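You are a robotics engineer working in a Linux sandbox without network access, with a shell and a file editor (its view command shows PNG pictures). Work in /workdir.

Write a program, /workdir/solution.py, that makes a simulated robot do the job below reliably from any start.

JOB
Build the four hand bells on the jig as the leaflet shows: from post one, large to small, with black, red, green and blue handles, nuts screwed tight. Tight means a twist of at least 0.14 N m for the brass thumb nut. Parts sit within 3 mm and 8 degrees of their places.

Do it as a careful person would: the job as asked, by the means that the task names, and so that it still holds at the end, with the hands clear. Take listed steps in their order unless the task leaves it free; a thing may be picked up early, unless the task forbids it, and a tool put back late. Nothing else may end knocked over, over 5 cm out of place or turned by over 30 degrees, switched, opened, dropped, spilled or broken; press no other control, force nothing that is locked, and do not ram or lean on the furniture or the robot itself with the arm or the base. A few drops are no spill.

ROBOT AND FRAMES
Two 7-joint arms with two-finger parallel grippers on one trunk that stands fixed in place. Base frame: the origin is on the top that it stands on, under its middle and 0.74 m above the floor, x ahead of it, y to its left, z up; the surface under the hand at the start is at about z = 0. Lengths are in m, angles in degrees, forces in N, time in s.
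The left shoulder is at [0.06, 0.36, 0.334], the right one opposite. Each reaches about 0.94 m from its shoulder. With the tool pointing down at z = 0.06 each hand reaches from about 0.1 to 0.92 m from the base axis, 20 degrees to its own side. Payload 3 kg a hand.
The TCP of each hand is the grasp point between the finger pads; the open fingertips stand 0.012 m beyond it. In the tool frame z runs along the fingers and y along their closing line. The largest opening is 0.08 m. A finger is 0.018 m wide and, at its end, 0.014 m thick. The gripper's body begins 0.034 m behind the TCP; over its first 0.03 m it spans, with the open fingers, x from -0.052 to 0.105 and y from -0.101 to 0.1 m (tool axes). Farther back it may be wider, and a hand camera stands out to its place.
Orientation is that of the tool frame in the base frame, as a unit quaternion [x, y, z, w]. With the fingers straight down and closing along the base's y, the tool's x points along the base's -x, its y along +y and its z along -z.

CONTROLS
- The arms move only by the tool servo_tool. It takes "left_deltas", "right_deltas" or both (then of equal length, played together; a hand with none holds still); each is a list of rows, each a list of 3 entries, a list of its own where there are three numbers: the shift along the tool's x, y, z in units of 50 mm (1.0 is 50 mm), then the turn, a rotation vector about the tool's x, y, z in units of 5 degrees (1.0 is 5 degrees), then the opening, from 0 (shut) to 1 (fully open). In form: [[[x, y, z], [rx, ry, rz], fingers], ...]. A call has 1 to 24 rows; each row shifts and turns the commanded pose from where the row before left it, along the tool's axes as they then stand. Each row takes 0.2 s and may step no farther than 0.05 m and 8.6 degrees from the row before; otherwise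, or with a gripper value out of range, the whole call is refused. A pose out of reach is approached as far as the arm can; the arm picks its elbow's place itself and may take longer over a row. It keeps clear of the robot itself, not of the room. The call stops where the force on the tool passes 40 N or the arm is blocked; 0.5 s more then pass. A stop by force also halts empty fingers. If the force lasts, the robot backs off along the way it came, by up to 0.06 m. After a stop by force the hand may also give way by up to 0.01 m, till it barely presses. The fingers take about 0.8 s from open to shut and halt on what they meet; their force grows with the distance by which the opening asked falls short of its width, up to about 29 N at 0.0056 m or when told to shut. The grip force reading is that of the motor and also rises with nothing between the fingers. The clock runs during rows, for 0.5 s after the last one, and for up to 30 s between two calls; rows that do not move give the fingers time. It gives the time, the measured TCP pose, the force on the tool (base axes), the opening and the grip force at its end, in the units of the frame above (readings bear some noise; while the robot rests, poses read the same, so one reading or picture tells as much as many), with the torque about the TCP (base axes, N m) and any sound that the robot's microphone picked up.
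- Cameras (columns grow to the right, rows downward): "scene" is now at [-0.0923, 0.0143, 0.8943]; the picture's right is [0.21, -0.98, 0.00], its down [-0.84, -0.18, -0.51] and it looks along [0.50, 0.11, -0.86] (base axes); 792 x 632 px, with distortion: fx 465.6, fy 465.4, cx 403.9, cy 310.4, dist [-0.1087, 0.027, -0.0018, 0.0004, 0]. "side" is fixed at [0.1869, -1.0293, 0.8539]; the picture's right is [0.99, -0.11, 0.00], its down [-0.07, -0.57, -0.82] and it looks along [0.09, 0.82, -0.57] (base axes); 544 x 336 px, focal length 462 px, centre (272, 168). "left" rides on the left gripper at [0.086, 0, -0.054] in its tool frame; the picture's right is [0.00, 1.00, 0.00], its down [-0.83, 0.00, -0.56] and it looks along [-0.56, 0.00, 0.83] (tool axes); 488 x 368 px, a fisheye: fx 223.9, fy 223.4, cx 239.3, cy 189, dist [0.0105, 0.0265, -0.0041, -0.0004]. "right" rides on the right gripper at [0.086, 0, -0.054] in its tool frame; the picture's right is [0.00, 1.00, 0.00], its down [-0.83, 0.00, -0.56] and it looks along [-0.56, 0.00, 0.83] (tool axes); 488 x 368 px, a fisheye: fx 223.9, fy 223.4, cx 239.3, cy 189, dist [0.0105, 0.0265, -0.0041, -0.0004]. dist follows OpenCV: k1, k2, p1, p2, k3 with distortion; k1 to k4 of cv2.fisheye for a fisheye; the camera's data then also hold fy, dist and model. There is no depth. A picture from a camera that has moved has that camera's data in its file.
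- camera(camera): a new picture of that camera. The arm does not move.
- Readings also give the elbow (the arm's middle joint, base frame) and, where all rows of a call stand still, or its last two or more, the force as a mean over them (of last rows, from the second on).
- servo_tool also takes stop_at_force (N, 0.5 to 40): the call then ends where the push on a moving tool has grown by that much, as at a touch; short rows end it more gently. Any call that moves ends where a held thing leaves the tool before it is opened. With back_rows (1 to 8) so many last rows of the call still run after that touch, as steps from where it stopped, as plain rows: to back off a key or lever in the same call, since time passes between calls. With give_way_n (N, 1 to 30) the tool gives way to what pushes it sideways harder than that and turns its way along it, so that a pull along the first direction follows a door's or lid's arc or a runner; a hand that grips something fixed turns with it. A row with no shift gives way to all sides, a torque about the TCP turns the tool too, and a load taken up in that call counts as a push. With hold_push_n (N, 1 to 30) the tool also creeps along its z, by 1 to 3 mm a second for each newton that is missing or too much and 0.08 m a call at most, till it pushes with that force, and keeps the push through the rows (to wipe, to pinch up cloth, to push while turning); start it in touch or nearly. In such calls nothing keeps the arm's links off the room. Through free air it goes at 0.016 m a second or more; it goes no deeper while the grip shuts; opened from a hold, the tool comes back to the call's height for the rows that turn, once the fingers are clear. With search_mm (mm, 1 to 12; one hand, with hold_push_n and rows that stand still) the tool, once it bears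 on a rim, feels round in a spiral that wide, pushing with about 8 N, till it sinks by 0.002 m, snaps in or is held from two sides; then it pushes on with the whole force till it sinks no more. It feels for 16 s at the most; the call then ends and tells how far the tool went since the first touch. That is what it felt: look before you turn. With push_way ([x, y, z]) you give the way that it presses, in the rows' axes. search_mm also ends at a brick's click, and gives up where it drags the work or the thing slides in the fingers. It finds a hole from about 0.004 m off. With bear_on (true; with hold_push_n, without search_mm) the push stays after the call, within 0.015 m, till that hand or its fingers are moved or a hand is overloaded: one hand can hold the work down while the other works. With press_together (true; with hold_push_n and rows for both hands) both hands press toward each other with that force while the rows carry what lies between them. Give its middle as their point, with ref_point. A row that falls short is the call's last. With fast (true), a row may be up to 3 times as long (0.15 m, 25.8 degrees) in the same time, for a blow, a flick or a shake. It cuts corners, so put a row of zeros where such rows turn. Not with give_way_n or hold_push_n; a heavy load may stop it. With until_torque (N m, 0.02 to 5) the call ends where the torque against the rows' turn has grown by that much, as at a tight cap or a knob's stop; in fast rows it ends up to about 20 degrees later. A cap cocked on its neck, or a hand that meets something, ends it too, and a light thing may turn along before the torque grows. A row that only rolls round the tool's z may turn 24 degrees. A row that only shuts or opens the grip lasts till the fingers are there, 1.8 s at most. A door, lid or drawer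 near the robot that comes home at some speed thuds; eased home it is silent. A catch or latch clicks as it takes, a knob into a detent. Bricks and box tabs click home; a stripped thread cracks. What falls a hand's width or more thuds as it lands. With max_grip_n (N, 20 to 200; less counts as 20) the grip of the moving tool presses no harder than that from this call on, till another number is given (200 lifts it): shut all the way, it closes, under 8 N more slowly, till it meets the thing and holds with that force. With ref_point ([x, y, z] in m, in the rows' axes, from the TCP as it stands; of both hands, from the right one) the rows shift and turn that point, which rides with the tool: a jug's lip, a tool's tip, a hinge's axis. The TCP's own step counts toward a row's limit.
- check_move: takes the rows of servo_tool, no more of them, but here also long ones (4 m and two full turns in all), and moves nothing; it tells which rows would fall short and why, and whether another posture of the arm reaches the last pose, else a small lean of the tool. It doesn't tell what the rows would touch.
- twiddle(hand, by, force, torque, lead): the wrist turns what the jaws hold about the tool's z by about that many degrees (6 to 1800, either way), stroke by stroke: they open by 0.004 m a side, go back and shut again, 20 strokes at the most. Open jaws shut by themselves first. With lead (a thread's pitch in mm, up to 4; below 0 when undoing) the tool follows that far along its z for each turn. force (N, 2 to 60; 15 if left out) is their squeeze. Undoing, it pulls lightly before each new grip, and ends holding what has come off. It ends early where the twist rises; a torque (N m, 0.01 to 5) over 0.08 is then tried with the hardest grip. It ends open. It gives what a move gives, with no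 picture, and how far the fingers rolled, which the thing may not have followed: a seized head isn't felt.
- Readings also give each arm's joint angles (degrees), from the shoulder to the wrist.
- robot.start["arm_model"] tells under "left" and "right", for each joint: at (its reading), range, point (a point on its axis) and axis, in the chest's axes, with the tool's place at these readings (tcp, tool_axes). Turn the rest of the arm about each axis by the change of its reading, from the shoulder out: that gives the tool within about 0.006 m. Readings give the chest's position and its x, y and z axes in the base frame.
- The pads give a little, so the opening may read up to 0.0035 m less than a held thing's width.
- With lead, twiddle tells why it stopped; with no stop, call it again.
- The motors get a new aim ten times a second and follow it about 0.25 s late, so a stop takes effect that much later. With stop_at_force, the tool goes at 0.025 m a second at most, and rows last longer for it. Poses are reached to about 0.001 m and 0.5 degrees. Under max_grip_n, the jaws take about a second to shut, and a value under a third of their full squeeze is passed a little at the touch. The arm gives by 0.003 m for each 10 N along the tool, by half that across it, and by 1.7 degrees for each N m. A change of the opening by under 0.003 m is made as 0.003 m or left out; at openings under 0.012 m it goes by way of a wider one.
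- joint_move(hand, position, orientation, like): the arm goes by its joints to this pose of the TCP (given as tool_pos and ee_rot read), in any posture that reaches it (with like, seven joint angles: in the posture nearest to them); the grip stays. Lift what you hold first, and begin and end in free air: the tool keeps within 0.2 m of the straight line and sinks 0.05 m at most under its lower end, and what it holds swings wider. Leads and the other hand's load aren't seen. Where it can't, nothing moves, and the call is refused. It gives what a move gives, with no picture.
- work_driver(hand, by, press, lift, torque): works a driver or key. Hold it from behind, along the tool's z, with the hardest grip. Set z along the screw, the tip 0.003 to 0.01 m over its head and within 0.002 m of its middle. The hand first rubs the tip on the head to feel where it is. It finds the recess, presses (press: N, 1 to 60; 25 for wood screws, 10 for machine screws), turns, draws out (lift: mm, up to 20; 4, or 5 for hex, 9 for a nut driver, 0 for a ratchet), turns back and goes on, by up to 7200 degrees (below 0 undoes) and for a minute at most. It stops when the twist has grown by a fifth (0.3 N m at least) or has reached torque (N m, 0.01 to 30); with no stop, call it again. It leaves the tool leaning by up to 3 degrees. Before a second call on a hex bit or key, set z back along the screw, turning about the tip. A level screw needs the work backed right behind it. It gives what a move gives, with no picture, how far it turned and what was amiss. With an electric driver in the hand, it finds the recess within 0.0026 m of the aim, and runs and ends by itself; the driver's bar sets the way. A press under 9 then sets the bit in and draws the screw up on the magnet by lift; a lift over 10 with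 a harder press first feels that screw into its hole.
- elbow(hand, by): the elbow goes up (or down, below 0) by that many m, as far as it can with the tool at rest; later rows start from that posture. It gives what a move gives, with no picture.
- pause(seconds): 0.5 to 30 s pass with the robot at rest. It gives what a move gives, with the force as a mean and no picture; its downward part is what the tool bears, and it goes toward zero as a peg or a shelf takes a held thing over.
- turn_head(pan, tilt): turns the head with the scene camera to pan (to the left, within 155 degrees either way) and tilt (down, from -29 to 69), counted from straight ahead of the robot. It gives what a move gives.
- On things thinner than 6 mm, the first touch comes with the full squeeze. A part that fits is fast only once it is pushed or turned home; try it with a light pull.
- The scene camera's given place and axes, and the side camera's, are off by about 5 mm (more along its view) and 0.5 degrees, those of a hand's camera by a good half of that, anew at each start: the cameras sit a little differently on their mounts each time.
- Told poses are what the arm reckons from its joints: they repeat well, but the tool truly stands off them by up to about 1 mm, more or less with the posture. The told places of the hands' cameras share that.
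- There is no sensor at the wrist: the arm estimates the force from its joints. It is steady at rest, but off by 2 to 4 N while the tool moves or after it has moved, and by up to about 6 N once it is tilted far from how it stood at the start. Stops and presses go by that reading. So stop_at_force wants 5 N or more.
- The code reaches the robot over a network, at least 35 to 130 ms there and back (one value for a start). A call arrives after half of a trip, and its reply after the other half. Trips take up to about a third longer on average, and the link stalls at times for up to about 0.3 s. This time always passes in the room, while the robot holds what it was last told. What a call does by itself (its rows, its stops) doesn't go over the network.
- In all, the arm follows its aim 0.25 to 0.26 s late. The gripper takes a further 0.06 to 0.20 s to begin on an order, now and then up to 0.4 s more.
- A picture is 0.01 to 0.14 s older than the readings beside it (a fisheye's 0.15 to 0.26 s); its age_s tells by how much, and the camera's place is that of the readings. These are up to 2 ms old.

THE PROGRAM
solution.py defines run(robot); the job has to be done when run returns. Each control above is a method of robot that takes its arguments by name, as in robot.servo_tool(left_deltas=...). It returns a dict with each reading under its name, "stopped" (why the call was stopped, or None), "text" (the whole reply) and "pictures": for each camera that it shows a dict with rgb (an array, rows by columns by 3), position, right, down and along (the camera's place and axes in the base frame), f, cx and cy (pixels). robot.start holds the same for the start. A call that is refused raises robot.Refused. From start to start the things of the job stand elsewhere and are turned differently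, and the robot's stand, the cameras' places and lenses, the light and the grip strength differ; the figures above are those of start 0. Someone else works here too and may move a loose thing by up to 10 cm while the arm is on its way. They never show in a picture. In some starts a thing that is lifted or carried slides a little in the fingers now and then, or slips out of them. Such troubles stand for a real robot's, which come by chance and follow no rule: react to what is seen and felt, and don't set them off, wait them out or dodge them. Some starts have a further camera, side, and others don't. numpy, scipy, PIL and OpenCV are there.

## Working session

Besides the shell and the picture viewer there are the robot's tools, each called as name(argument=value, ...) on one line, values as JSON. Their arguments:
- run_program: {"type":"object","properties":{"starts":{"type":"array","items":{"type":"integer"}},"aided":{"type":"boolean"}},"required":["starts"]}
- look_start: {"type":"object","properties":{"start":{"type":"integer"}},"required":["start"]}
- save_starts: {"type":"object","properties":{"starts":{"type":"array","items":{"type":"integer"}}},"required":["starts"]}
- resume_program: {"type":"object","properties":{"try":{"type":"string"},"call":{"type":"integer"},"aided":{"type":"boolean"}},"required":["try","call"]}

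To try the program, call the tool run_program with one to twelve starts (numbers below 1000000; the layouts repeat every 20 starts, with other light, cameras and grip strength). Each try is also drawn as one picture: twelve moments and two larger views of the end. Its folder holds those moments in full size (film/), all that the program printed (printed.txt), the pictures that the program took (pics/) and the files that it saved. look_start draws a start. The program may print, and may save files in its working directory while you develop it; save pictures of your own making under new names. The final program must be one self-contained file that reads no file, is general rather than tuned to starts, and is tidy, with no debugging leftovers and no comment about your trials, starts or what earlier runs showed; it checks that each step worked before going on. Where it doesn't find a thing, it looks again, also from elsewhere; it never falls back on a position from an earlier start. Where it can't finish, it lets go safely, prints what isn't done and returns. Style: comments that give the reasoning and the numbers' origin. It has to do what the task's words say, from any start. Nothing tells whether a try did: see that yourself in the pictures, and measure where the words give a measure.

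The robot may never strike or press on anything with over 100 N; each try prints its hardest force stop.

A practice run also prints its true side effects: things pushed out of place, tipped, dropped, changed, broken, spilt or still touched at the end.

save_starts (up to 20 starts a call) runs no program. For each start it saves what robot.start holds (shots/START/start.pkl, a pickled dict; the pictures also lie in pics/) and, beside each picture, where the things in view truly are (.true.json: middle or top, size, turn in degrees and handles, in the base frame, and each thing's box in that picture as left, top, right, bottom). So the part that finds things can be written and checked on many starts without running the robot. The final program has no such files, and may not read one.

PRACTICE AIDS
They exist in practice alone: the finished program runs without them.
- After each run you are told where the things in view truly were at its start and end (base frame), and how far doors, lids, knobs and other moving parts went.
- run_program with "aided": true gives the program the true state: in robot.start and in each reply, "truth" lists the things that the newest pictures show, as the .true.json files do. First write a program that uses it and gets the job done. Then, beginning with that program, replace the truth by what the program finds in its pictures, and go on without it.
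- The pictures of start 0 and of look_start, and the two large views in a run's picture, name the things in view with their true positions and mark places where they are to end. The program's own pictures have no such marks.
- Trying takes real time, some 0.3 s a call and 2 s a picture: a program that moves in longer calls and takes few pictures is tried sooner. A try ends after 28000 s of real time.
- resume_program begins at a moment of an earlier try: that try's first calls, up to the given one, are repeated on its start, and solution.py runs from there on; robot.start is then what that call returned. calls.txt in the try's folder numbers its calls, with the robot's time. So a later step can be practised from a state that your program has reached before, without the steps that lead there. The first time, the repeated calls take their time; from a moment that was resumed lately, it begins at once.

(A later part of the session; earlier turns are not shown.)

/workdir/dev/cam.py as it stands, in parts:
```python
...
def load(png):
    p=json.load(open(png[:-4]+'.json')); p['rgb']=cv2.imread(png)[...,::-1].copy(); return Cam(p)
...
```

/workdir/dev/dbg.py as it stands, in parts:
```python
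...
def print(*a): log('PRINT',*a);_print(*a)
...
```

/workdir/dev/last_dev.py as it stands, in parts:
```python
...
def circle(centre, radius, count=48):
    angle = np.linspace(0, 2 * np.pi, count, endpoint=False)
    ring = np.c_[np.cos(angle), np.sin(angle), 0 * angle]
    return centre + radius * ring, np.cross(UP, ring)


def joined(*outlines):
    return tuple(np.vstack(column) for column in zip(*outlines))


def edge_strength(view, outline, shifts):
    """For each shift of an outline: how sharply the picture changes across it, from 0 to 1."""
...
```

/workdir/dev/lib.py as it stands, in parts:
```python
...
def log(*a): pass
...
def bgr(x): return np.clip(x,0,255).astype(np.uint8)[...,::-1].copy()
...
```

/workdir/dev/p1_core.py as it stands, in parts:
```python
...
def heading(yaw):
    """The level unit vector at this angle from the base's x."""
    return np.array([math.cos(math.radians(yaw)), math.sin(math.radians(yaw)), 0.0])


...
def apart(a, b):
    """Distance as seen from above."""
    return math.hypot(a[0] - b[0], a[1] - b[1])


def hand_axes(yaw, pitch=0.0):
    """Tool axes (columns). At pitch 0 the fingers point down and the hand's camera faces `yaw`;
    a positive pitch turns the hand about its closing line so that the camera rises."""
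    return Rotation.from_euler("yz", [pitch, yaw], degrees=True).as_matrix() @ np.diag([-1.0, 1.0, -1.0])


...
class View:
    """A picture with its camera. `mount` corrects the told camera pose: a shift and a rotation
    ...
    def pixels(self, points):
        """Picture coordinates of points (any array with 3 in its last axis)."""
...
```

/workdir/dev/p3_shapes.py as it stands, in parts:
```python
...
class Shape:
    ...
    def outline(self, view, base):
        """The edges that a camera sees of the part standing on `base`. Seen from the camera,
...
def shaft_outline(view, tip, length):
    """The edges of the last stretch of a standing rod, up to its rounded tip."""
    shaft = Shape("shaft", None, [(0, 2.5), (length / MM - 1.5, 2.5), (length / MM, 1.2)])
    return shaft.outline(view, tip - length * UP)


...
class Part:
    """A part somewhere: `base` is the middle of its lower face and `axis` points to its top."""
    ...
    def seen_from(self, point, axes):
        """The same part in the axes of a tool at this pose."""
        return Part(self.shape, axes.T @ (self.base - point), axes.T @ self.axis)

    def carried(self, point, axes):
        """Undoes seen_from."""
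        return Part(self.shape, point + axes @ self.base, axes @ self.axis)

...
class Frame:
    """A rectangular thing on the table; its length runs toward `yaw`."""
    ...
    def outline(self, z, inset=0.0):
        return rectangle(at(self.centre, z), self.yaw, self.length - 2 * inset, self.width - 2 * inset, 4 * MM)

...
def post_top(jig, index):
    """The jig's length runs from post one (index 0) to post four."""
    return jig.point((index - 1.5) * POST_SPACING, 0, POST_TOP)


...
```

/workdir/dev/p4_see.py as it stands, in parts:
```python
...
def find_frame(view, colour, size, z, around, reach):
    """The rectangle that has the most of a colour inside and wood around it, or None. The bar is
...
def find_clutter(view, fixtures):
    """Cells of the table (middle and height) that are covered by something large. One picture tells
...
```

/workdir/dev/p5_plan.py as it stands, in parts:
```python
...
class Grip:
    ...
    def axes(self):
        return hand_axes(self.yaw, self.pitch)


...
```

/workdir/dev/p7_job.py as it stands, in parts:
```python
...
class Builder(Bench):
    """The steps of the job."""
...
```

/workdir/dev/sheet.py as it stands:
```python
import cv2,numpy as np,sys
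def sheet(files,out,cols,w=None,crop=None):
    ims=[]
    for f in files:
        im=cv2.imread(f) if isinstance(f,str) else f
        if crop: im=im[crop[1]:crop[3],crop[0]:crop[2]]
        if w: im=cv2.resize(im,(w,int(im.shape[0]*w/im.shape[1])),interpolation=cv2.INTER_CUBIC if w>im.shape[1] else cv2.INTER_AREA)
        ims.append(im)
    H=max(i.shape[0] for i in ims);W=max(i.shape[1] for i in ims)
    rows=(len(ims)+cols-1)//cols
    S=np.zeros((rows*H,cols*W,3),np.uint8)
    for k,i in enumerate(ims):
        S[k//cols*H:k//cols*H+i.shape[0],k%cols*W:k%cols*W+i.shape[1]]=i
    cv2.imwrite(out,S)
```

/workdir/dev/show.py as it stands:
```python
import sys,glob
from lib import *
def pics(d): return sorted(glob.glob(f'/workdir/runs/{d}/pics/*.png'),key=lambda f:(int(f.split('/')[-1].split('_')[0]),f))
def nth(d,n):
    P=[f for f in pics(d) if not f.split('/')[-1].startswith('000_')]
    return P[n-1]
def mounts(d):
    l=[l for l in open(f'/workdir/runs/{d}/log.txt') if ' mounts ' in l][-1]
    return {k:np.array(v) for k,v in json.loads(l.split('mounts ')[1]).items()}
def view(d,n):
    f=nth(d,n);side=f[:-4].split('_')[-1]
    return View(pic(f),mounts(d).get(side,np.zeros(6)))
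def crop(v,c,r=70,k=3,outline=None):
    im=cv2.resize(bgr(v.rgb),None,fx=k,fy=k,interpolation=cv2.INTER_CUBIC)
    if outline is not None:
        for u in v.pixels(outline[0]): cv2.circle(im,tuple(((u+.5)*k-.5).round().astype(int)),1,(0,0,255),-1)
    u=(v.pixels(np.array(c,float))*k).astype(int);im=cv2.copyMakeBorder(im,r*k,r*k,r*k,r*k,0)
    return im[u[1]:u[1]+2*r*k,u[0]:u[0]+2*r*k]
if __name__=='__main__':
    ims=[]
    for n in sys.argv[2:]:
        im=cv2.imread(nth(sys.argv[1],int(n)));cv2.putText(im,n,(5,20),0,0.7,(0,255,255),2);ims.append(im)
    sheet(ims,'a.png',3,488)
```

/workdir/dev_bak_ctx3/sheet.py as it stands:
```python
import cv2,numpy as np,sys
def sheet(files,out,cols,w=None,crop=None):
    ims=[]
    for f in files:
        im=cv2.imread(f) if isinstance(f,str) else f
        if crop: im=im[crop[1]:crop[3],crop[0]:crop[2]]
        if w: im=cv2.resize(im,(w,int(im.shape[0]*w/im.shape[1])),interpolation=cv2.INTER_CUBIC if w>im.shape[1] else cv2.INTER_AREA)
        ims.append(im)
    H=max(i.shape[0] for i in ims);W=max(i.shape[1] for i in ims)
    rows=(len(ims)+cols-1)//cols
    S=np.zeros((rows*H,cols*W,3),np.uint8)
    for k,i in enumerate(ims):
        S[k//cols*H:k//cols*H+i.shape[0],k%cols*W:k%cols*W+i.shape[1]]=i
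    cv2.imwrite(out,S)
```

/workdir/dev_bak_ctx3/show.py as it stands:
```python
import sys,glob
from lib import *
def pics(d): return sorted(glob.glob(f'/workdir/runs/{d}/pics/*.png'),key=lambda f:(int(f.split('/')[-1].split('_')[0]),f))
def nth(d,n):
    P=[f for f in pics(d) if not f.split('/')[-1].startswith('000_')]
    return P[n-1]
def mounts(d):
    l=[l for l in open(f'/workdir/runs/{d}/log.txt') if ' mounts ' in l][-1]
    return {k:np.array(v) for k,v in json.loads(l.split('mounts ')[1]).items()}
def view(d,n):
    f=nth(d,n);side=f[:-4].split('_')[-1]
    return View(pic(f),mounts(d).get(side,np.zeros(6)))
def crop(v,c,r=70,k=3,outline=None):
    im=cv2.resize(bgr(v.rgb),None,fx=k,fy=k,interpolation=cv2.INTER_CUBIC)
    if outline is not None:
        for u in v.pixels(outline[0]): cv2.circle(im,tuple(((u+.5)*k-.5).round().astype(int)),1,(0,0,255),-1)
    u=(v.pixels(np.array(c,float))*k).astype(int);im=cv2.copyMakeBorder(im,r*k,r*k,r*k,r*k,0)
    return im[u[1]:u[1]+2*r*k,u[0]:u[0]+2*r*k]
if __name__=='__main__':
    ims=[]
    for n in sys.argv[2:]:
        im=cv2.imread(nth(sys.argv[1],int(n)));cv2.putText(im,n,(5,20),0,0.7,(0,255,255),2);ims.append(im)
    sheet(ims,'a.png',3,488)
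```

```bash
cd /workdir/dev; grep -a "not where" ../runs/0*/log.txt | cut -c1-120 | head; for x in "029_start14 p180" "029_start14 p181" "029_start14 p194" "029_start7 p80"; do set -- $x; grep -a " $2 aim \| $2 pose" ../runs/$1/log.txt; done; cat lib.py | head -40; cat > t.py <<'E'
from show import *
ims=[]
for d,n,exp in (('029_start14',180,None),('029_start14',181,None),('029_start14',194,None),('029_start7',80,None)):
    l=[l for l in open(f'/workdir/runs/{d}/log.txt') if f' p{n} aim ' in l][0].split()
    e=np.array(eval(l[4]))*MM+np.array(eval(l[5]))*MM
    v=view(d,n)
    last=Part(FERRULE,at(e,0.075),UP)
    o=joined(FERRULE.outline(v,last.base),shaft_outline(v,e,0.062))
    ims.append(crop(v,at(e,0.12),75,3,o));ims.append(crop(v,at(e,0.12),75,3))
cv2.imwrite('a.png',np.vstack([np.hstack(ims[0::2]),np.hstack(ims[1::2])]))
E
python t.py
```

```text
../runs/013_start0/log.txt:c153 p29 PRINT the rod is not where it was seen; trying again
../runs/013_start0/log.txt:c166 p32 PRINT the rod is not where it was seen; trying again
../runs/013_start0/log.txt:c188 p36 PRINT post 3 is not where it was seen; trying again
../runs/013_start0/log.txt:c1530 p335 PRINT the nut is not where it was seen; trying again
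../runs/015_start0/log.txt:c485 p91 PRINT the ferrule is not where it was seen; trying again
../runs/015_start0/log.txt:c506 p96 PRINT the ferrule is not where it was seen; trying again
../runs/015_start0/log.txt:c527 p101 PRINT the ferrule is not where it was seen; trying again
../runs/015_start0/log.txt:c548 p106 PRINT the ferrule is not where it was seen; trying again
../runs/023_start14/log.txt:c673 p109 PRINT the nut is not where it was seen; trying again
../runs/027_start0/log.txt:c277 p45 PRINT the rod is not where it was seen; trying again
c1095 p180 aim 0 (211.2,67.6,147.0) (6.5,0.1,0.0) 0.3905
c1146 p180 pose <r (211.0,67.5,124.5) y30 p0 o12 m116>
c1149 p181 aim 0 (211.2,67.6,147.0) (-2.0,-0.4,0.0) 0.6664
c1223 p194 aim 2 (218.8,223.5,147.0) (1.0,1.4,0.0) 0.4656
c518 p80 aim 1 (293.6,228.9,147.0) (1.4,2.9,0.0) 0.5648
import glob,json,sys,numpy as np,cv2
np.set_printoptions(precision=2,suppress=True,linewidth=170)
import os
for f in sorted(glob.glob('/workdir/dev/p[0-9]_*.py')): exec(compile(open(f).read(),f,'exec'))
from sheet import sheet
def log(*a): pass
def pic(png):
    p=json.load(open(png[:-4]+'.json')); p['rgb']=cv2.imread(png)[...,::-1].copy(); return p
def survey(d):
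    s=json.load(open(d+'/survey.json'));P={}
    for f in sorted(glob.glob(d+'/pics/*.png'))[4:]:
        p=pic(f)
        if 'scene' in f: P['scene']=p;continue
        for t,pos in s['tags']:
            if t not in P and np.allclose(pos,p['position'],atol=2e-4): P[t]=p;break
    return P,s['truth']
def bgr(x): return np.clip(x,0,255).astype(np.uint8)[...,::-1].copy()
STARTS=(0,3,7,8,12,13,16)
_M={}
def calibrated(s,run='012'):
    d=f'/workdir/runs/{run}_start{s}';P,T=survey(d);A=json.load(open(d+'/survey.json'))['aims'];V={'scene':View(P['scene'])}
    for side,use,off in(('right',('tray0','tray1','digit0'),[85.9,0.3,-54.9]),('left',('cups0','cups1','rod_0'),[86.2,0,-53.6])):
        vs=[View(P[t]) for t in use];v=vs[-1]
        C=np.array([[0,1,0],[-0.826,0,-0.5636],[-0.5636,0,0.826]]);R=v.axes.T@C
        m,e=fit_mount(vs);_M[s,side]=m,e
        for t in P:
            if t!='scene' and (side=='left')==('cup' in t or 'rod' in t): V[t]=View(P[t],m);V[t].tool=V[t].axes.T@C
    return V,T,A
def sideview(v,o,x0,x1,y0,y1,s=8,g=0.7):
    d=np.array(o)-v.eye;d[2]=0;d=unit(d);ex=np.array([d[1],-d[0],0])
    a=np.arange(x0,x1,1/s);b=np.arange(y1,y0,-1/s);A,B=np.meshgrid(a,b)
    im=bgr(255*(v.sample(v.rgb,np.array(o)+(A[...,None]*ex+B[...,None]*UP)*1e-3)/230)**g)
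    for x in range(-60,60,5):
        for y in range(0,200,5):
            if x0<=x<x1 and y0<=y<y1:
                cv2.circle(im,(int((x-x0)*s),int((y1-y)*s)),1,(0,0,255) if x else (255,255,0),-1)
                if y%10==0: cv2.putText(im,str(y),(0,int((y1-y)*s)+4),0,0.4,(0,0,255))
    return im
```

View /workdir/dev/a.png

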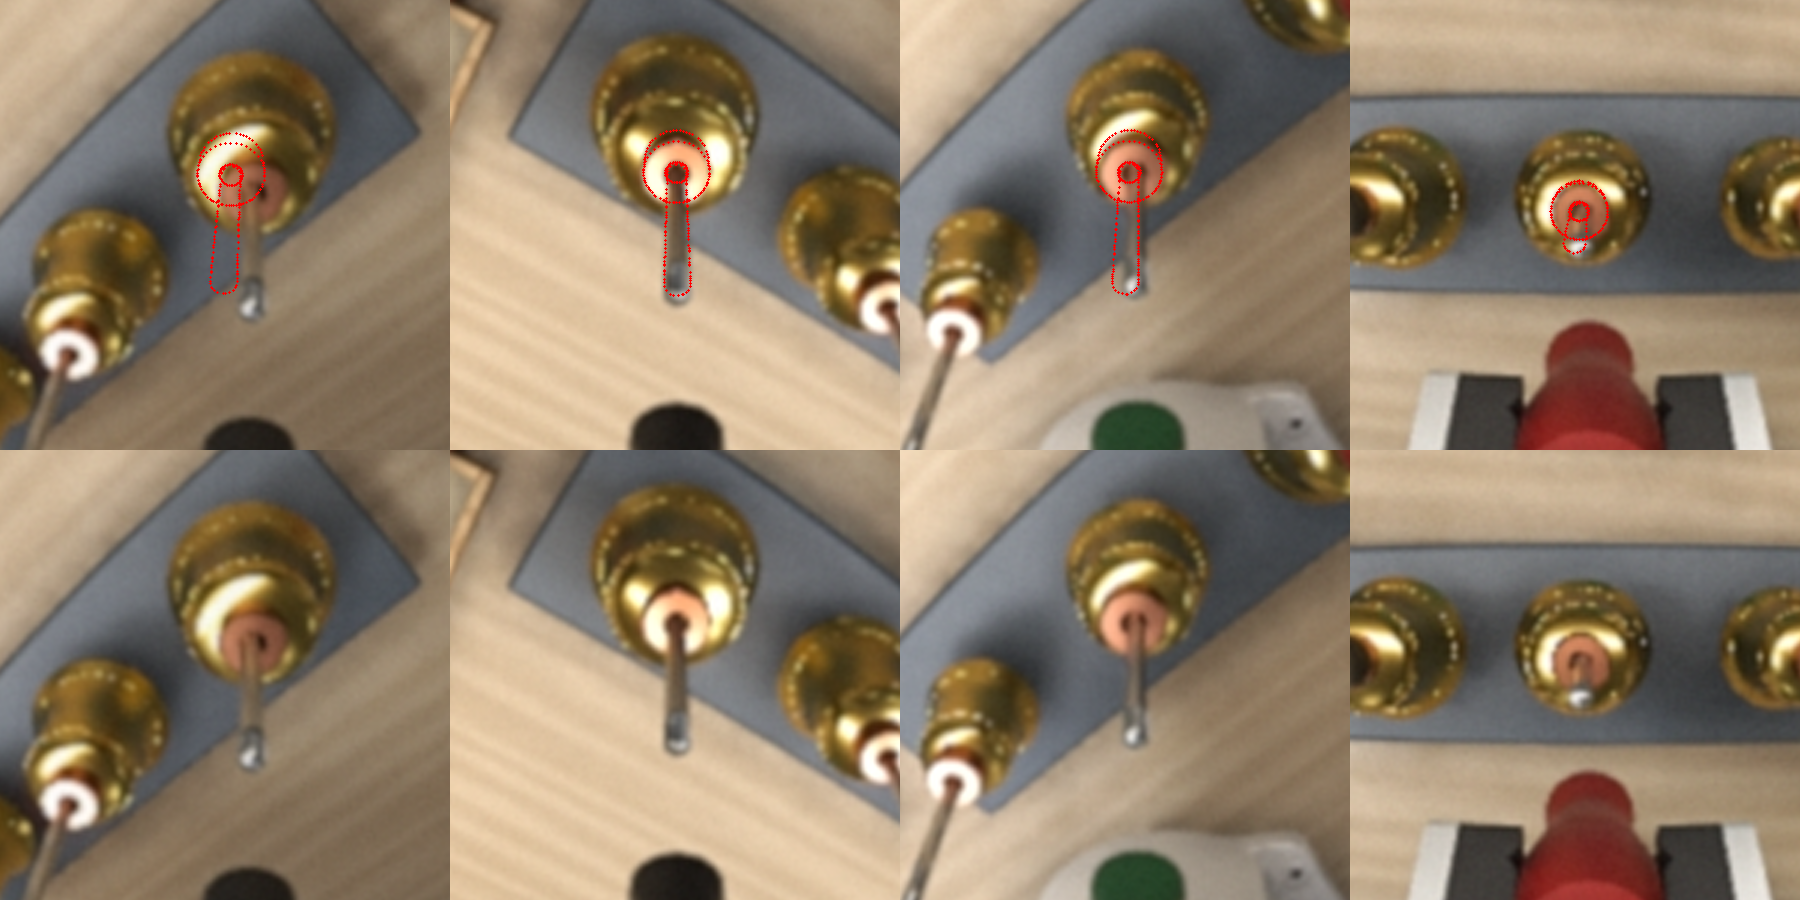

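```bash
cd /workdir/dev; cat > aims.py <<'E'
from show import *
import re
SH={s.name:s for s in [ROD,*CUPS,FERRULE,*HANDLES,NUT]}
def vec(s): return np.array([float(x) for x in s.split(',')])*MM
def aims(d):
    L=open(f'/workdir/runs/{d}/log.txt').read().split('\n');out=[];bells=[[] for _ in range(4)]
    for i,l in enumerate(L):
        m=re.match(r'c\d+ p\d+ gap (.*?)@\((.*?)\) [\d.]+ <(.) \((.*?)\) y(-?\d+) p(-?\d+)',l)
        if m: shape=SH[m[1]];held=Part(shape,vec(m[2]),UP).seen_from(vec(m[4]),hand_axes(int(m[5]),int(m[6])));pitch=int(m[6])
        m=re.match(r'c\d+ p\d+ pose <(.) \((.*?)\) y(-?\d+) p(-?\d+)',l)
        if m: yaw=int(m[3])
        m=re.match(r'c\d+ p(\d+) aim (\d) \((.*?)\) \((.*?)\) ([\d.]+)',l)
        if m:
            v=view(d,int(m[1]));t=View(v.picture);axes=t.axes.T@CAMERA_AXES
            left=nth(d,int(m[1])).endswith('left.png')
            point=t.eye-axes@(np.array([86.2,0,-53.6] if left else [85.9,0.3,-54.9])*MM)
            pk=[]
            for k in L[i+1:]:
                if ' peck ' in k: pk.append(k.split(' peck ')[1])
                elif ' STOP ' not in k: break
            out.append(dict(d=d,n=int(m[1]),v=v,held=held,part=held.carried(point,axes),yaw=yaw,pitch=pitch,index=int(m[2]),exp=vec(m[3]),shift=vec(m[4]),pecks=pk,point=point,axes=axes))
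    return out
RUNS=['023_start0','023_start16','023_start14','029_start14','029_start7','029_start13']
E
cat > t.py <<'E'
from aims import *
ims=[]
for d in RUNS:
    row=''
    for a in aims(d):
        v,p=a['v'],replace(a['part'],axis=UP)
        o=p.shape.outline(v,p.base)
        loc=(o[0]-a['point'])@a['axes']
        # hidden by / against the pads and palm
        px=v.pixels(o[0]);keep=(px[:,1]-v.centre[1])/v.focal[1]<0.52
        o=(o[0][keep],o[1][keep])
        offs=np.array(list(product(np.arange(-5,5.1,.5),np.arange(-1.5,1.6,.5),np.arange(-8,8.1,.5))))*MM
        sh=offs@[heading(a['yaw']),heading(a['yaw']+90),UP]
        s=edge_strength(v,o,sh);b=s.argmax()
        lv=abs(offs[:,2])<1e-6;b2=np.where(lv,s,0).argmax()
        row+=f"{p.shape.name[:3]}{a['pitch']}:{offs[b,0]*1e3:.1f},{offs[b,2]*1e3:.1f}/{offs[b2,0]*1e3:.1f} {s[b]:.2f}/{s[b2]:.2f}"+(f" n{len(a['pecks'])}" if len(a['pecks'])>1 else "")+" | "
        if d in RUNS[3:5] and len(ims)<24 and p.shape is not ROD: ims.append(crop(v,p.middle,70,2,(o[0]+sh[b],0)))
    print(d,row)
sheet(ims,'a.png',6,280)
E
python t.py
```

```text
023_start0 rod30:1.0,-4.0/-0.5 0.59/0.58 | rod-15:-5.0,6.0/2.0 0.35/0.34 | rod0:0.0,-1.0/-1.0 0.47/0.46 | rod0:3.5,-3.0/1.0 0.49/0.49 | lar30:0.5,1.0/0.5 0.55/0.55 | lar-15:1.0,-1.5/-0.5 0.56/0.52 | sma0:-2.0,1.5/-1.0 0.54/0.51 | sma45:-1.0,-1.0/-1.5 0.51/0.50 | fer0:5.0,-2.5/1.5 0.74/0.70 | fer0:5.0,-3.0/1.0 0.71/0.68 | fer15:3.0,-2.5/1.5 0.64/0.60 | fer0:4.5,-2.0/2.0 0.62/0.61 | bla45:-0.5,4.5/1.0 0.62/0.58 | red0:-0.5,2.0/2.5 0.70/0.64 | gre0:-0.5,2.0/2.5 0.70/0.66 | blu15:0.5,2.5/3.0 0.74/0.68 n4 | nut0:1.5,0.5/2.0 0.75/0.75 | nut0:1.0,0.5/2.0 0.71/0.71 n5 | nut0:0.5,1.0/2.0 0.73/0.72 | nut0:2.5,0.0/2.5 0.74/0.74 | 
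023_start16 rod0:-3.5,4.5/-1.0 0.53/0.51 | rod15:0.0,1.0/0.5 0.54/0.53 | rod15:1.0,-0.5/0.5 0.54/0.54 | rod45:-0.5,-3.0/-0.5 0.34/0.33 | lar15:-0.5,0.0/-0.5 0.67/0.67 | lar45:-1.0,-1.0/-1.0 0.55/0.54 | sma-15:5.0,-3.5/0.5 0.46/0.42 | sma-15:5.0,-6.0/-1.5 0.47/0.45 | fer0:3.5,-1.5/1.0 0.65/0.65 | fer30:2.0,1.0/2.5 0.73/0.73 n3 | fer0:5.0,-1.5/3.0 0.68/0.68 | fer-15:2.5,0.0/2.5 0.65/0.65 | bla0:-0.5,1.5/2.0 0.71/0.69 | red0:-1.0,2.0/2.0 0.70/0.65 | gre30:0.0,0.5/0.5 0.75/0.74 | blu30:0.0,2.0/1.0 0.75/0.73 | nut15:2.0,-0.5/1.5 0.75/0.75 | nut0:2.5,0.5/3.0 0.69/0.68 n2 | nut15:2.0,0.0/2.0 0.70/0.70 | nut0:2.5,0.5/3.0 0.56/0.55 n3 | 
023_start14 rod15:1.0,1.0/1.5 0.66/0.66 | rod-15:3.0,-2.0/1.0 0.41/0.41 | rod30:0.5,-1.5/0.0 0.66/0.65 | rod45:-0.5,1.0/-0.5 0.33/0.32 | lar15:-0.5,0.0/-0.5 0.68/0.68 | lar30:0.5,-1.5/0.0 0.58/0.56 | sma30:0.0,-2.5/-1.0 0.58/0.53 | sma45:-0.5,-3.0/-1.0 0.48/0.46 | fer0:4.0,-1.5/2.0 0.68/0.66 | fer0:4.5,-1.5/2.5 0.60/0.59 | fer0:4.5,-3.0/0.0 0.62/0.60 | fer15:0.0,1.0/0.5 0.60/0.60 n2 | bla0:0.5,1.0/2.0 0.64/0.63 | red0:0.5,0.5/1.0 0.62/0.62 | gre0:0.5,2.0/3.0 0.65/0.58 | nut0:0.5,1.0/2.0 0.54/0.52 | nut0:2.5,0.0/2.5 0.63/0.63 | nut0:2.0,0.5/2.5 0.69/0.69 | 
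029_start14 rod15:0.0,-3.0/-1.5 0.51/0.50 | rod15:2.0,-3.0/0.5 0.65/0.64 | rod30:0.0,-1.0/-0.5 0.65/0.65 | rod45:0.0,-1.5/-0.5 0.34/0.34 | lar15:-0.5,0.5/0.0 0.67/0.67 | lar30:0.0,-2.0/-1.0 0.58/0.52 | sma30:0.5,-5.0/-0.5 0.58/0.53 | sma45:-1.0,-4.0/-1.5 0.51/0.45 | fer0:5.0,-2.0/2.0 0.60/0.57 | fer15:4.0,-1.0/3.5 0.69/0.69 | fer15:1.5,-2.5/-1.0 0.57/0.56 | fer-15:3.0,-0.5/2.0 0.63/0.63 | bla0:0.0,2.0/3.0 0.65/0.60 n13 | bla0:1.0,1.5/3.5 0.65/0.62 | red0:0.0,0.5/1.0 0.61/0.61 | gre0:1.0,1.5/3.0 0.66/0.63 n3 | blu-15:-1.0,1.5/0.5 0.58/0.58 | 
029_start7 rod30:1.0,-3.0/-0.5 0.56/0.55 | rod15:1.5,-3.0/0.0 0.60/0.59 | rod0:-1.5,3.0/1.0 0.50/0.50 | rod0:1.5,0.5/2.0 0.56/0.56 | lar30:0.0,-2.0/-1.0 0.59/0.54 | lar30:0.5,-4.5/0.0 0.53/0.51 | sma0:-0.5,0.5/0.5 0.53/0.52 | sma30:-1.0,-5.0/-3.0 0.66/0.57 | fer0:5.0,-2.0/2.0 0.73/0.69 | fer0:5.0,-2.0/2.5 0.70/0.65 | fer0:4.5,-3.0/0.5 0.72/0.68 | fer0:4.5,-3.0/0.0 0.65/0.61 | bla30:-1.0,1.0/-0.5 0.71/0.70 | red30:-1.5,1.5/-0.5 0.75/0.74 n8 | 
029_start13 rod15:0.0,-0.5/-0.5 0.57/0.57 | rod15:3.0,-5.0/1.0 0.45/0.44 | rod15:-3.0,5.0/-0.5 0.43/0.42 | rod0:-1.5,5.5/2.5 0.63/0.60 | lar0:0.5,2.0/3.5 0.54/0.48 | lar45:-0.5,2.5/0.0 0.63/0.59 | sma15:1.0,0.0/1.0 0.65/0.65 | sma-15:5.0,1.0/5.0 0.61/0.53 | fer15:3.5,-2.5/2.5 0.64/0.64 | fer15:2.0,0.0/2.0 0.62/0.62 | fer15:4.0,-2.0/2.5 0.68/0.68 | fer30:0.5,2.0/1.5 0.74/0.73 | bla15:-1.0,2.5/1.5 0.73/0.71 | red0:1.0,0.5/1.5 0.68/0.67 | gre0:-4.5,8.0/0.5 0.65/0.44 | 
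```

View /workdir/dev/a.png

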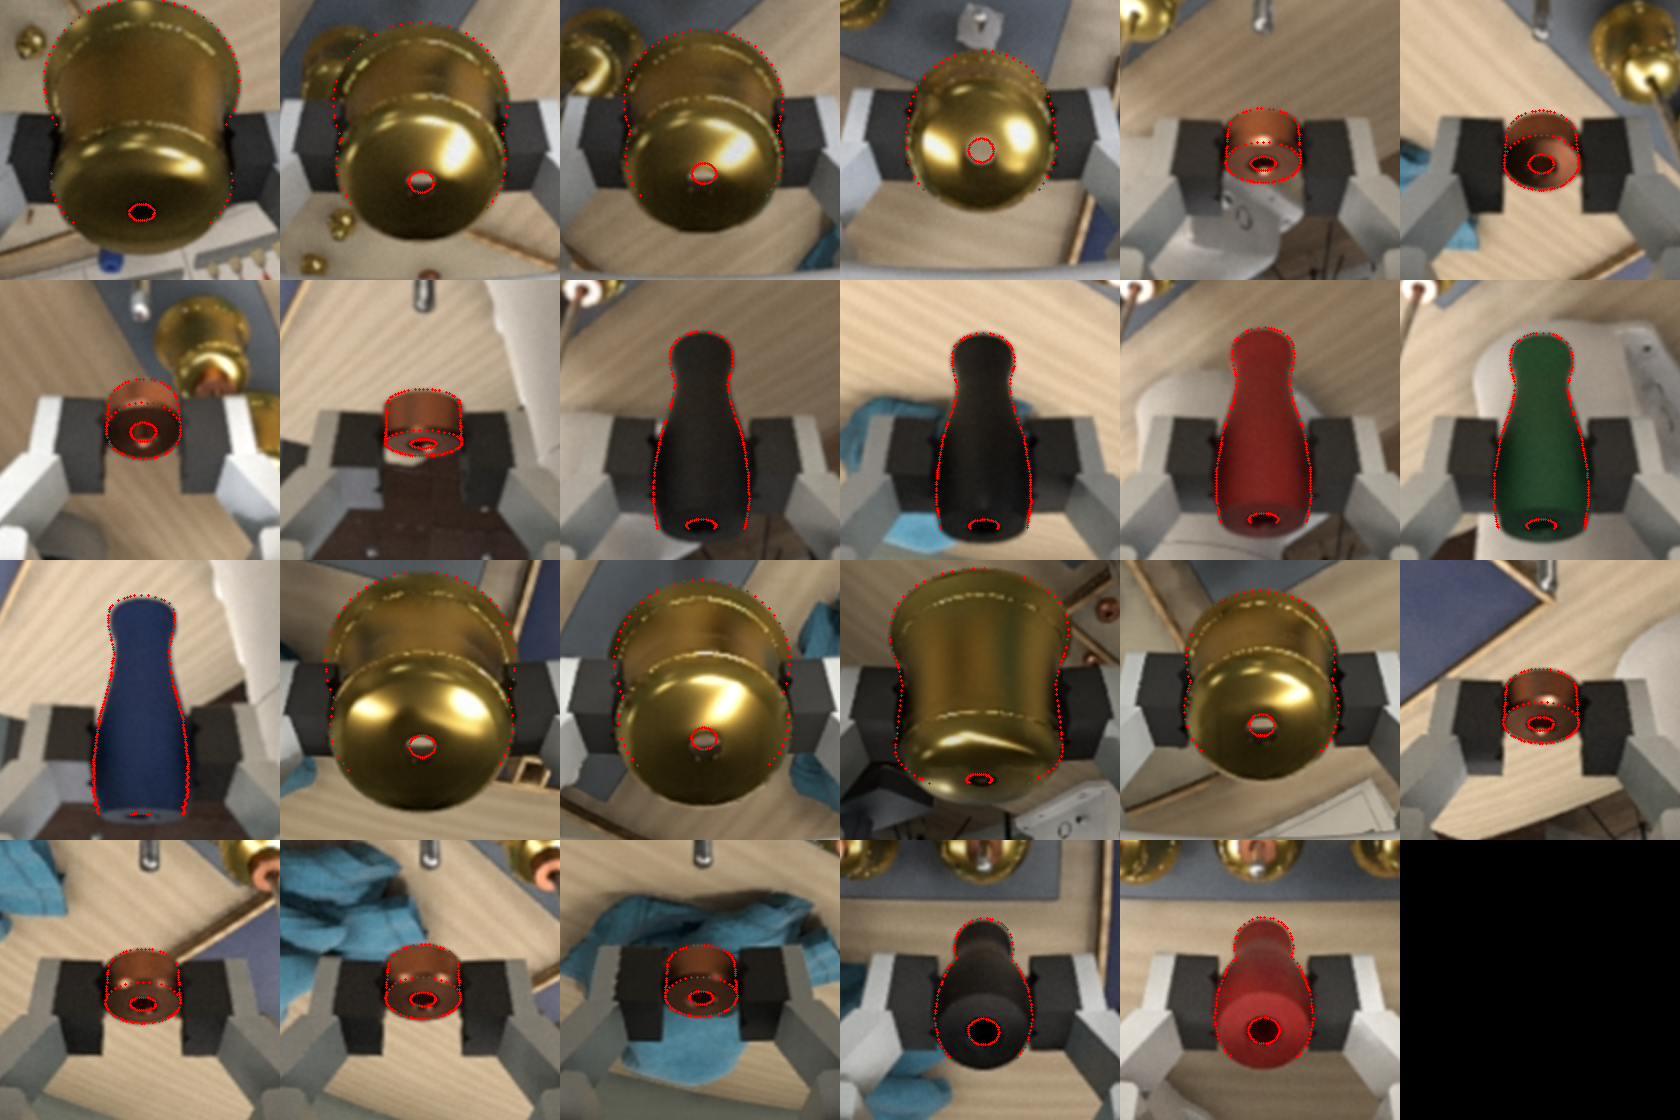

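```bash
cd /workdir/dev; cat lay.py | head -40; cat > rep.py <<'E'
from aims import *
import pickle
class FakeRobot:
    class Refused(Exception): pass
    def __init__(s): s.start=pickle.load(open(glob.glob('/workdir/shots/*/start.pkl')[0],'rb'))
ALLSH={s.name:s for s in [ROD,*CUPS,FERRULE,*HANDLES,NUT]}
def parse_parts(txt):
    out=[]
    for m in re.finditer(r'([a-z][a-z ]*?)@\((.*?)\)(?:ax(-?\d+)/(\d+))?',txt):
        sh=ALLSH[m[1].strip()]
        ax=UP if m[3] is None else math.sin(math.radians(int(m[4])))*heading(int(m[3]))+math.cos(math.radians(int(m[4])))*UP
        out.append(Part(FALLEN_ROD if sh is ROD and m[3] else sh,vec(m[2]),ax))
    return out
def replay(d,call):
    """the bench as the log knew it at a call"""
    b=Builder(FakeRobot())
    v=view(d,1);mid=np.array([0.35,0.1,0])
    b.jig=find_frame(v,'jig',JIG_SIZE,PLATE_TOP,mid,0.6)
    b.trays={c:find_frame(v,c,s,TRAY_FLOOR,mid,0.6) for c,(s,_) in TRAYS.items()}
    b.clutter=find_clutter(v,[b.jig,*b.trays.values()])
    for s,m in mounts(d).items(): b.arms[s].mount=m
    for l in open(f'/workdir/runs/{d}/log.txt'):
        if int(l.split()[0][1:])>call: break
        if m:=re.match(r'c\d+ p\d+ jig \((.*?)\) (-?[\d.]+)',l): b.jig=Frame(vec(m[1]),float(m[2]),*JIG_SIZE)
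        if m:=re.match(r'c\d+ p\d+ stock \((.*?)\) (-?[\d.]+)(.*)',l):
            c=min(b.trays,key=lambda c:apart(b.trays[c].centre,vec(m[1])))
            b.trays[c]=Frame(vec(m[1]),float(m[2]),*TRAYS[c][0]);b.loose[c]=parse_parts(m[3])
        if m:=re.match(r'c\d+ p\d+ recognise (.*)',l):
            p=parse_parts(m[1])[1]
            for i in range(4):
                if apart(p.base,post_top(b.jig,i))<0.012 and p.base[2]>0.02 and len(b.bells[i])<5 and p.shape is LEAFLET[len(b.bells[i])][i]: b.bells[i].append(p)
    return b
E
cat > t.py <<'E'
from rep import *
d='029_start7';b=replay(d,570)
print(b.trays,[len(x) for x in b.bells])
ims=[]
for n in (1,82,85,84):
    v=view(d,n);im=bgr(v.rgb);k=2 if n>1 else 1.2
    im=cv2.resize(im,None,fx=k,fy=k)
    for c in b.clutter:
        u=v.pixels(at(c,0))*k
        if np.all(abs(u)<3000): cv2.circle(im,tuple(u.astype(int)),2,(0,0,255) if c[2]>0.04 else (0,255,0),-1)
    ims.append(im[:736,:950])
cv2.imwrite('a.png',np.vstack([np.hstack(ims[:2]),np.hstack(ims[2:])]))
for y in np.unique(b.clutter[:,1].round(3)):
    r=b.clutter[abs(b.clutter[:,1]-y)<1e-3]
    if y<-0.15: print(y,(r[:4,[0,2]]*1e3).round().tolist())
E
python t.py
```

```text
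from lib import *
def truth(s):
    T=[]
    for f in glob.glob(f'/workdir/shots/{s}/pics/*.true.json'):
        t=json.load(open(f));t=t if isinstance(t,list) else t.get('things',t)
        T+=[x for x in t if all(x['centre']!=y['centre'] for y in T)]
    return T
class FakeArm:
    def __init__(s,side): s.side=side;s.parked=False
def bench(s):
    T=truth(s);b=Builder.__new__(Builder)
    b.arms={k:FakeArm(k) for k in SHOULDER};b.failed_grips=[];b.failed_parts=[];b.bells=[[] for _ in range(4)];b.loose={c:[] for c in (*TRAYS,'astray')};b.held=None
    j=[t for t in T if 'jig' in t['name']][0];b.jig=Frame(at(j['centre'],0),j['yaw'],*JIG_SIZE)
    R=[t for t in T if 'rod' in t['name']];yaw=R[0]['yaw']+90
    c=np.mean([r['centre'] for r in R],0)
    b.trays={'felt':Frame(at(c-0.095*heading(yaw),0),yaw,*CUP_TRAY_SIZE),'card':Frame(np.array([.325,-.122,0]),0,*SMALL_TRAY_SIZE)}
    g=level_grid(np.array([.6,0,0]),.4,.02).reshape(-1,3)
    b.clutter=np.array([[x,y,min(.23,1.25*(x-.48))] for x,y,_ in g if .5<=x<.7 and -.35<y<.05]+[[x,y,min(.23,1.25*(x-.40))] for x,y,_ in g if np.hypot(x-.51,y-.19)<.09])
    for t in T:
        if 'cup' in t['name']:
            b.loose['felt'].append(Part(CUPS[round((0.049-t['size'][2])/.004)],at(t['centre'],t['foot_top_z'][0]),UP))
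    return b,T
{'felt': Frame(centre=array([0.33, 0.49, 0.  ]), yaw=-0.4, length=0.257, width=0.218), 'card': Frame(centre=array([ 0.33, -0.12,  0.  ]), yaw=0.2, length=0.22, width=0.234)} [4, 4, 3, 3]
-0.65 [[380.0, 42.0], [400.0, 77.0], [420.0, 112.0], [440.0, 147.0]]
-0.63 [[380.0, 42.0], [400.0, 77.0], [420.0, 112.0], [440.0, 147.0]]
-0.61 [[380.0, 42.0], [400.0, 77.0], [420.0, 112.0], [440.0, 147.0]]
-0.59 [[420.0, 112.0], [440.0, 147.0], [460.0, 182.0], [480.0, 217.0]]
-0.57 [[420.0, 112.0], [440.0, 147.0], [460.0, 182.0], [480.0, 217.0]]
-0.55 [[440.0, 105.0], [460.0, 140.0], [480.0, 175.0], [500.0, 203.0]]
-0.53 [[580.0, 56.0], [600.0, 133.0], [620.0, 168.0], [640.0, 203.0]]
-0.51 [[580.0, 49.0], [600.0, 105.0], [620.0, 140.0], [640.0, 175.0]]
-0.49 [[580.0, 56.0], [600.0, 105.0], [620.0, 140.0], [640.0, 175.0]]
-0.47 [[580.0, 70.0], [600.0, 105.0], [620.0, 140.0], [640.0, 175.0]]
-0.45 [[580.0, 49.0], [600.0, 105.0], [620.0, 140.0], [640.0, 175.0]]
-0.43 [[560.0, 112.0], [580.0, 147.0], [600.0, 182.0], [620.0, 217.0]]
-0.41 [[560.0, 133.0], [580.0, 168.0], [600.0, 203.0], [620.0, 238.0]]
-0.39 [[560.0, 133.0], [580.0, 168.0], [600.0, 203.0], [620.0, 238.0]]
-0.37 [[520.0, 63.0], [540.0, 98.0], [560.0, 133.0], [580.0, 168.0]]
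-0.35 [[520.0, 63.0], [540.0, 98.0], [560.0, 133.0], [580.0, 168.0]]
-0.33 [[520.0, 63.0], [540.0, 105.0], [560.0, 140.0], [580.0, 175.0]]
-0.31 [[520.0, 63.0], [540.0, 105.0], [560.0, 140.0], [580.0, 175.0]]
-0.29 [[520.0, 70.0], [540.0, 105.0], [560.0, 140.0], [580.0, 175.0]]
-0.27 [[520.0, 70.0], [540.0, 105.0], [560.0, 140.0], [580.0, 175.0]]
-0.25 [[520.0, 70.0], [540.0, 112.0], [560.0, 147.0], [580.0, 182.0]]
-0.23 [[520.0, 70.0], [540.0, 112.0], [560.0, 147.0], [580.0, 182.0]]
-0.21 [[500.0, 42.0], [520.0, 77.0], [540.0, 112.0], [560.0, 147.0]]
-0.19 [[500.0, 42.0], [520.0, 77.0], [540.0, 112.0], [560.0, 147.0]]
-0.17 [[500.0, 42.0], [520.0, 77.0], [540.0, 112.0], [560.0, 147.0]]
```

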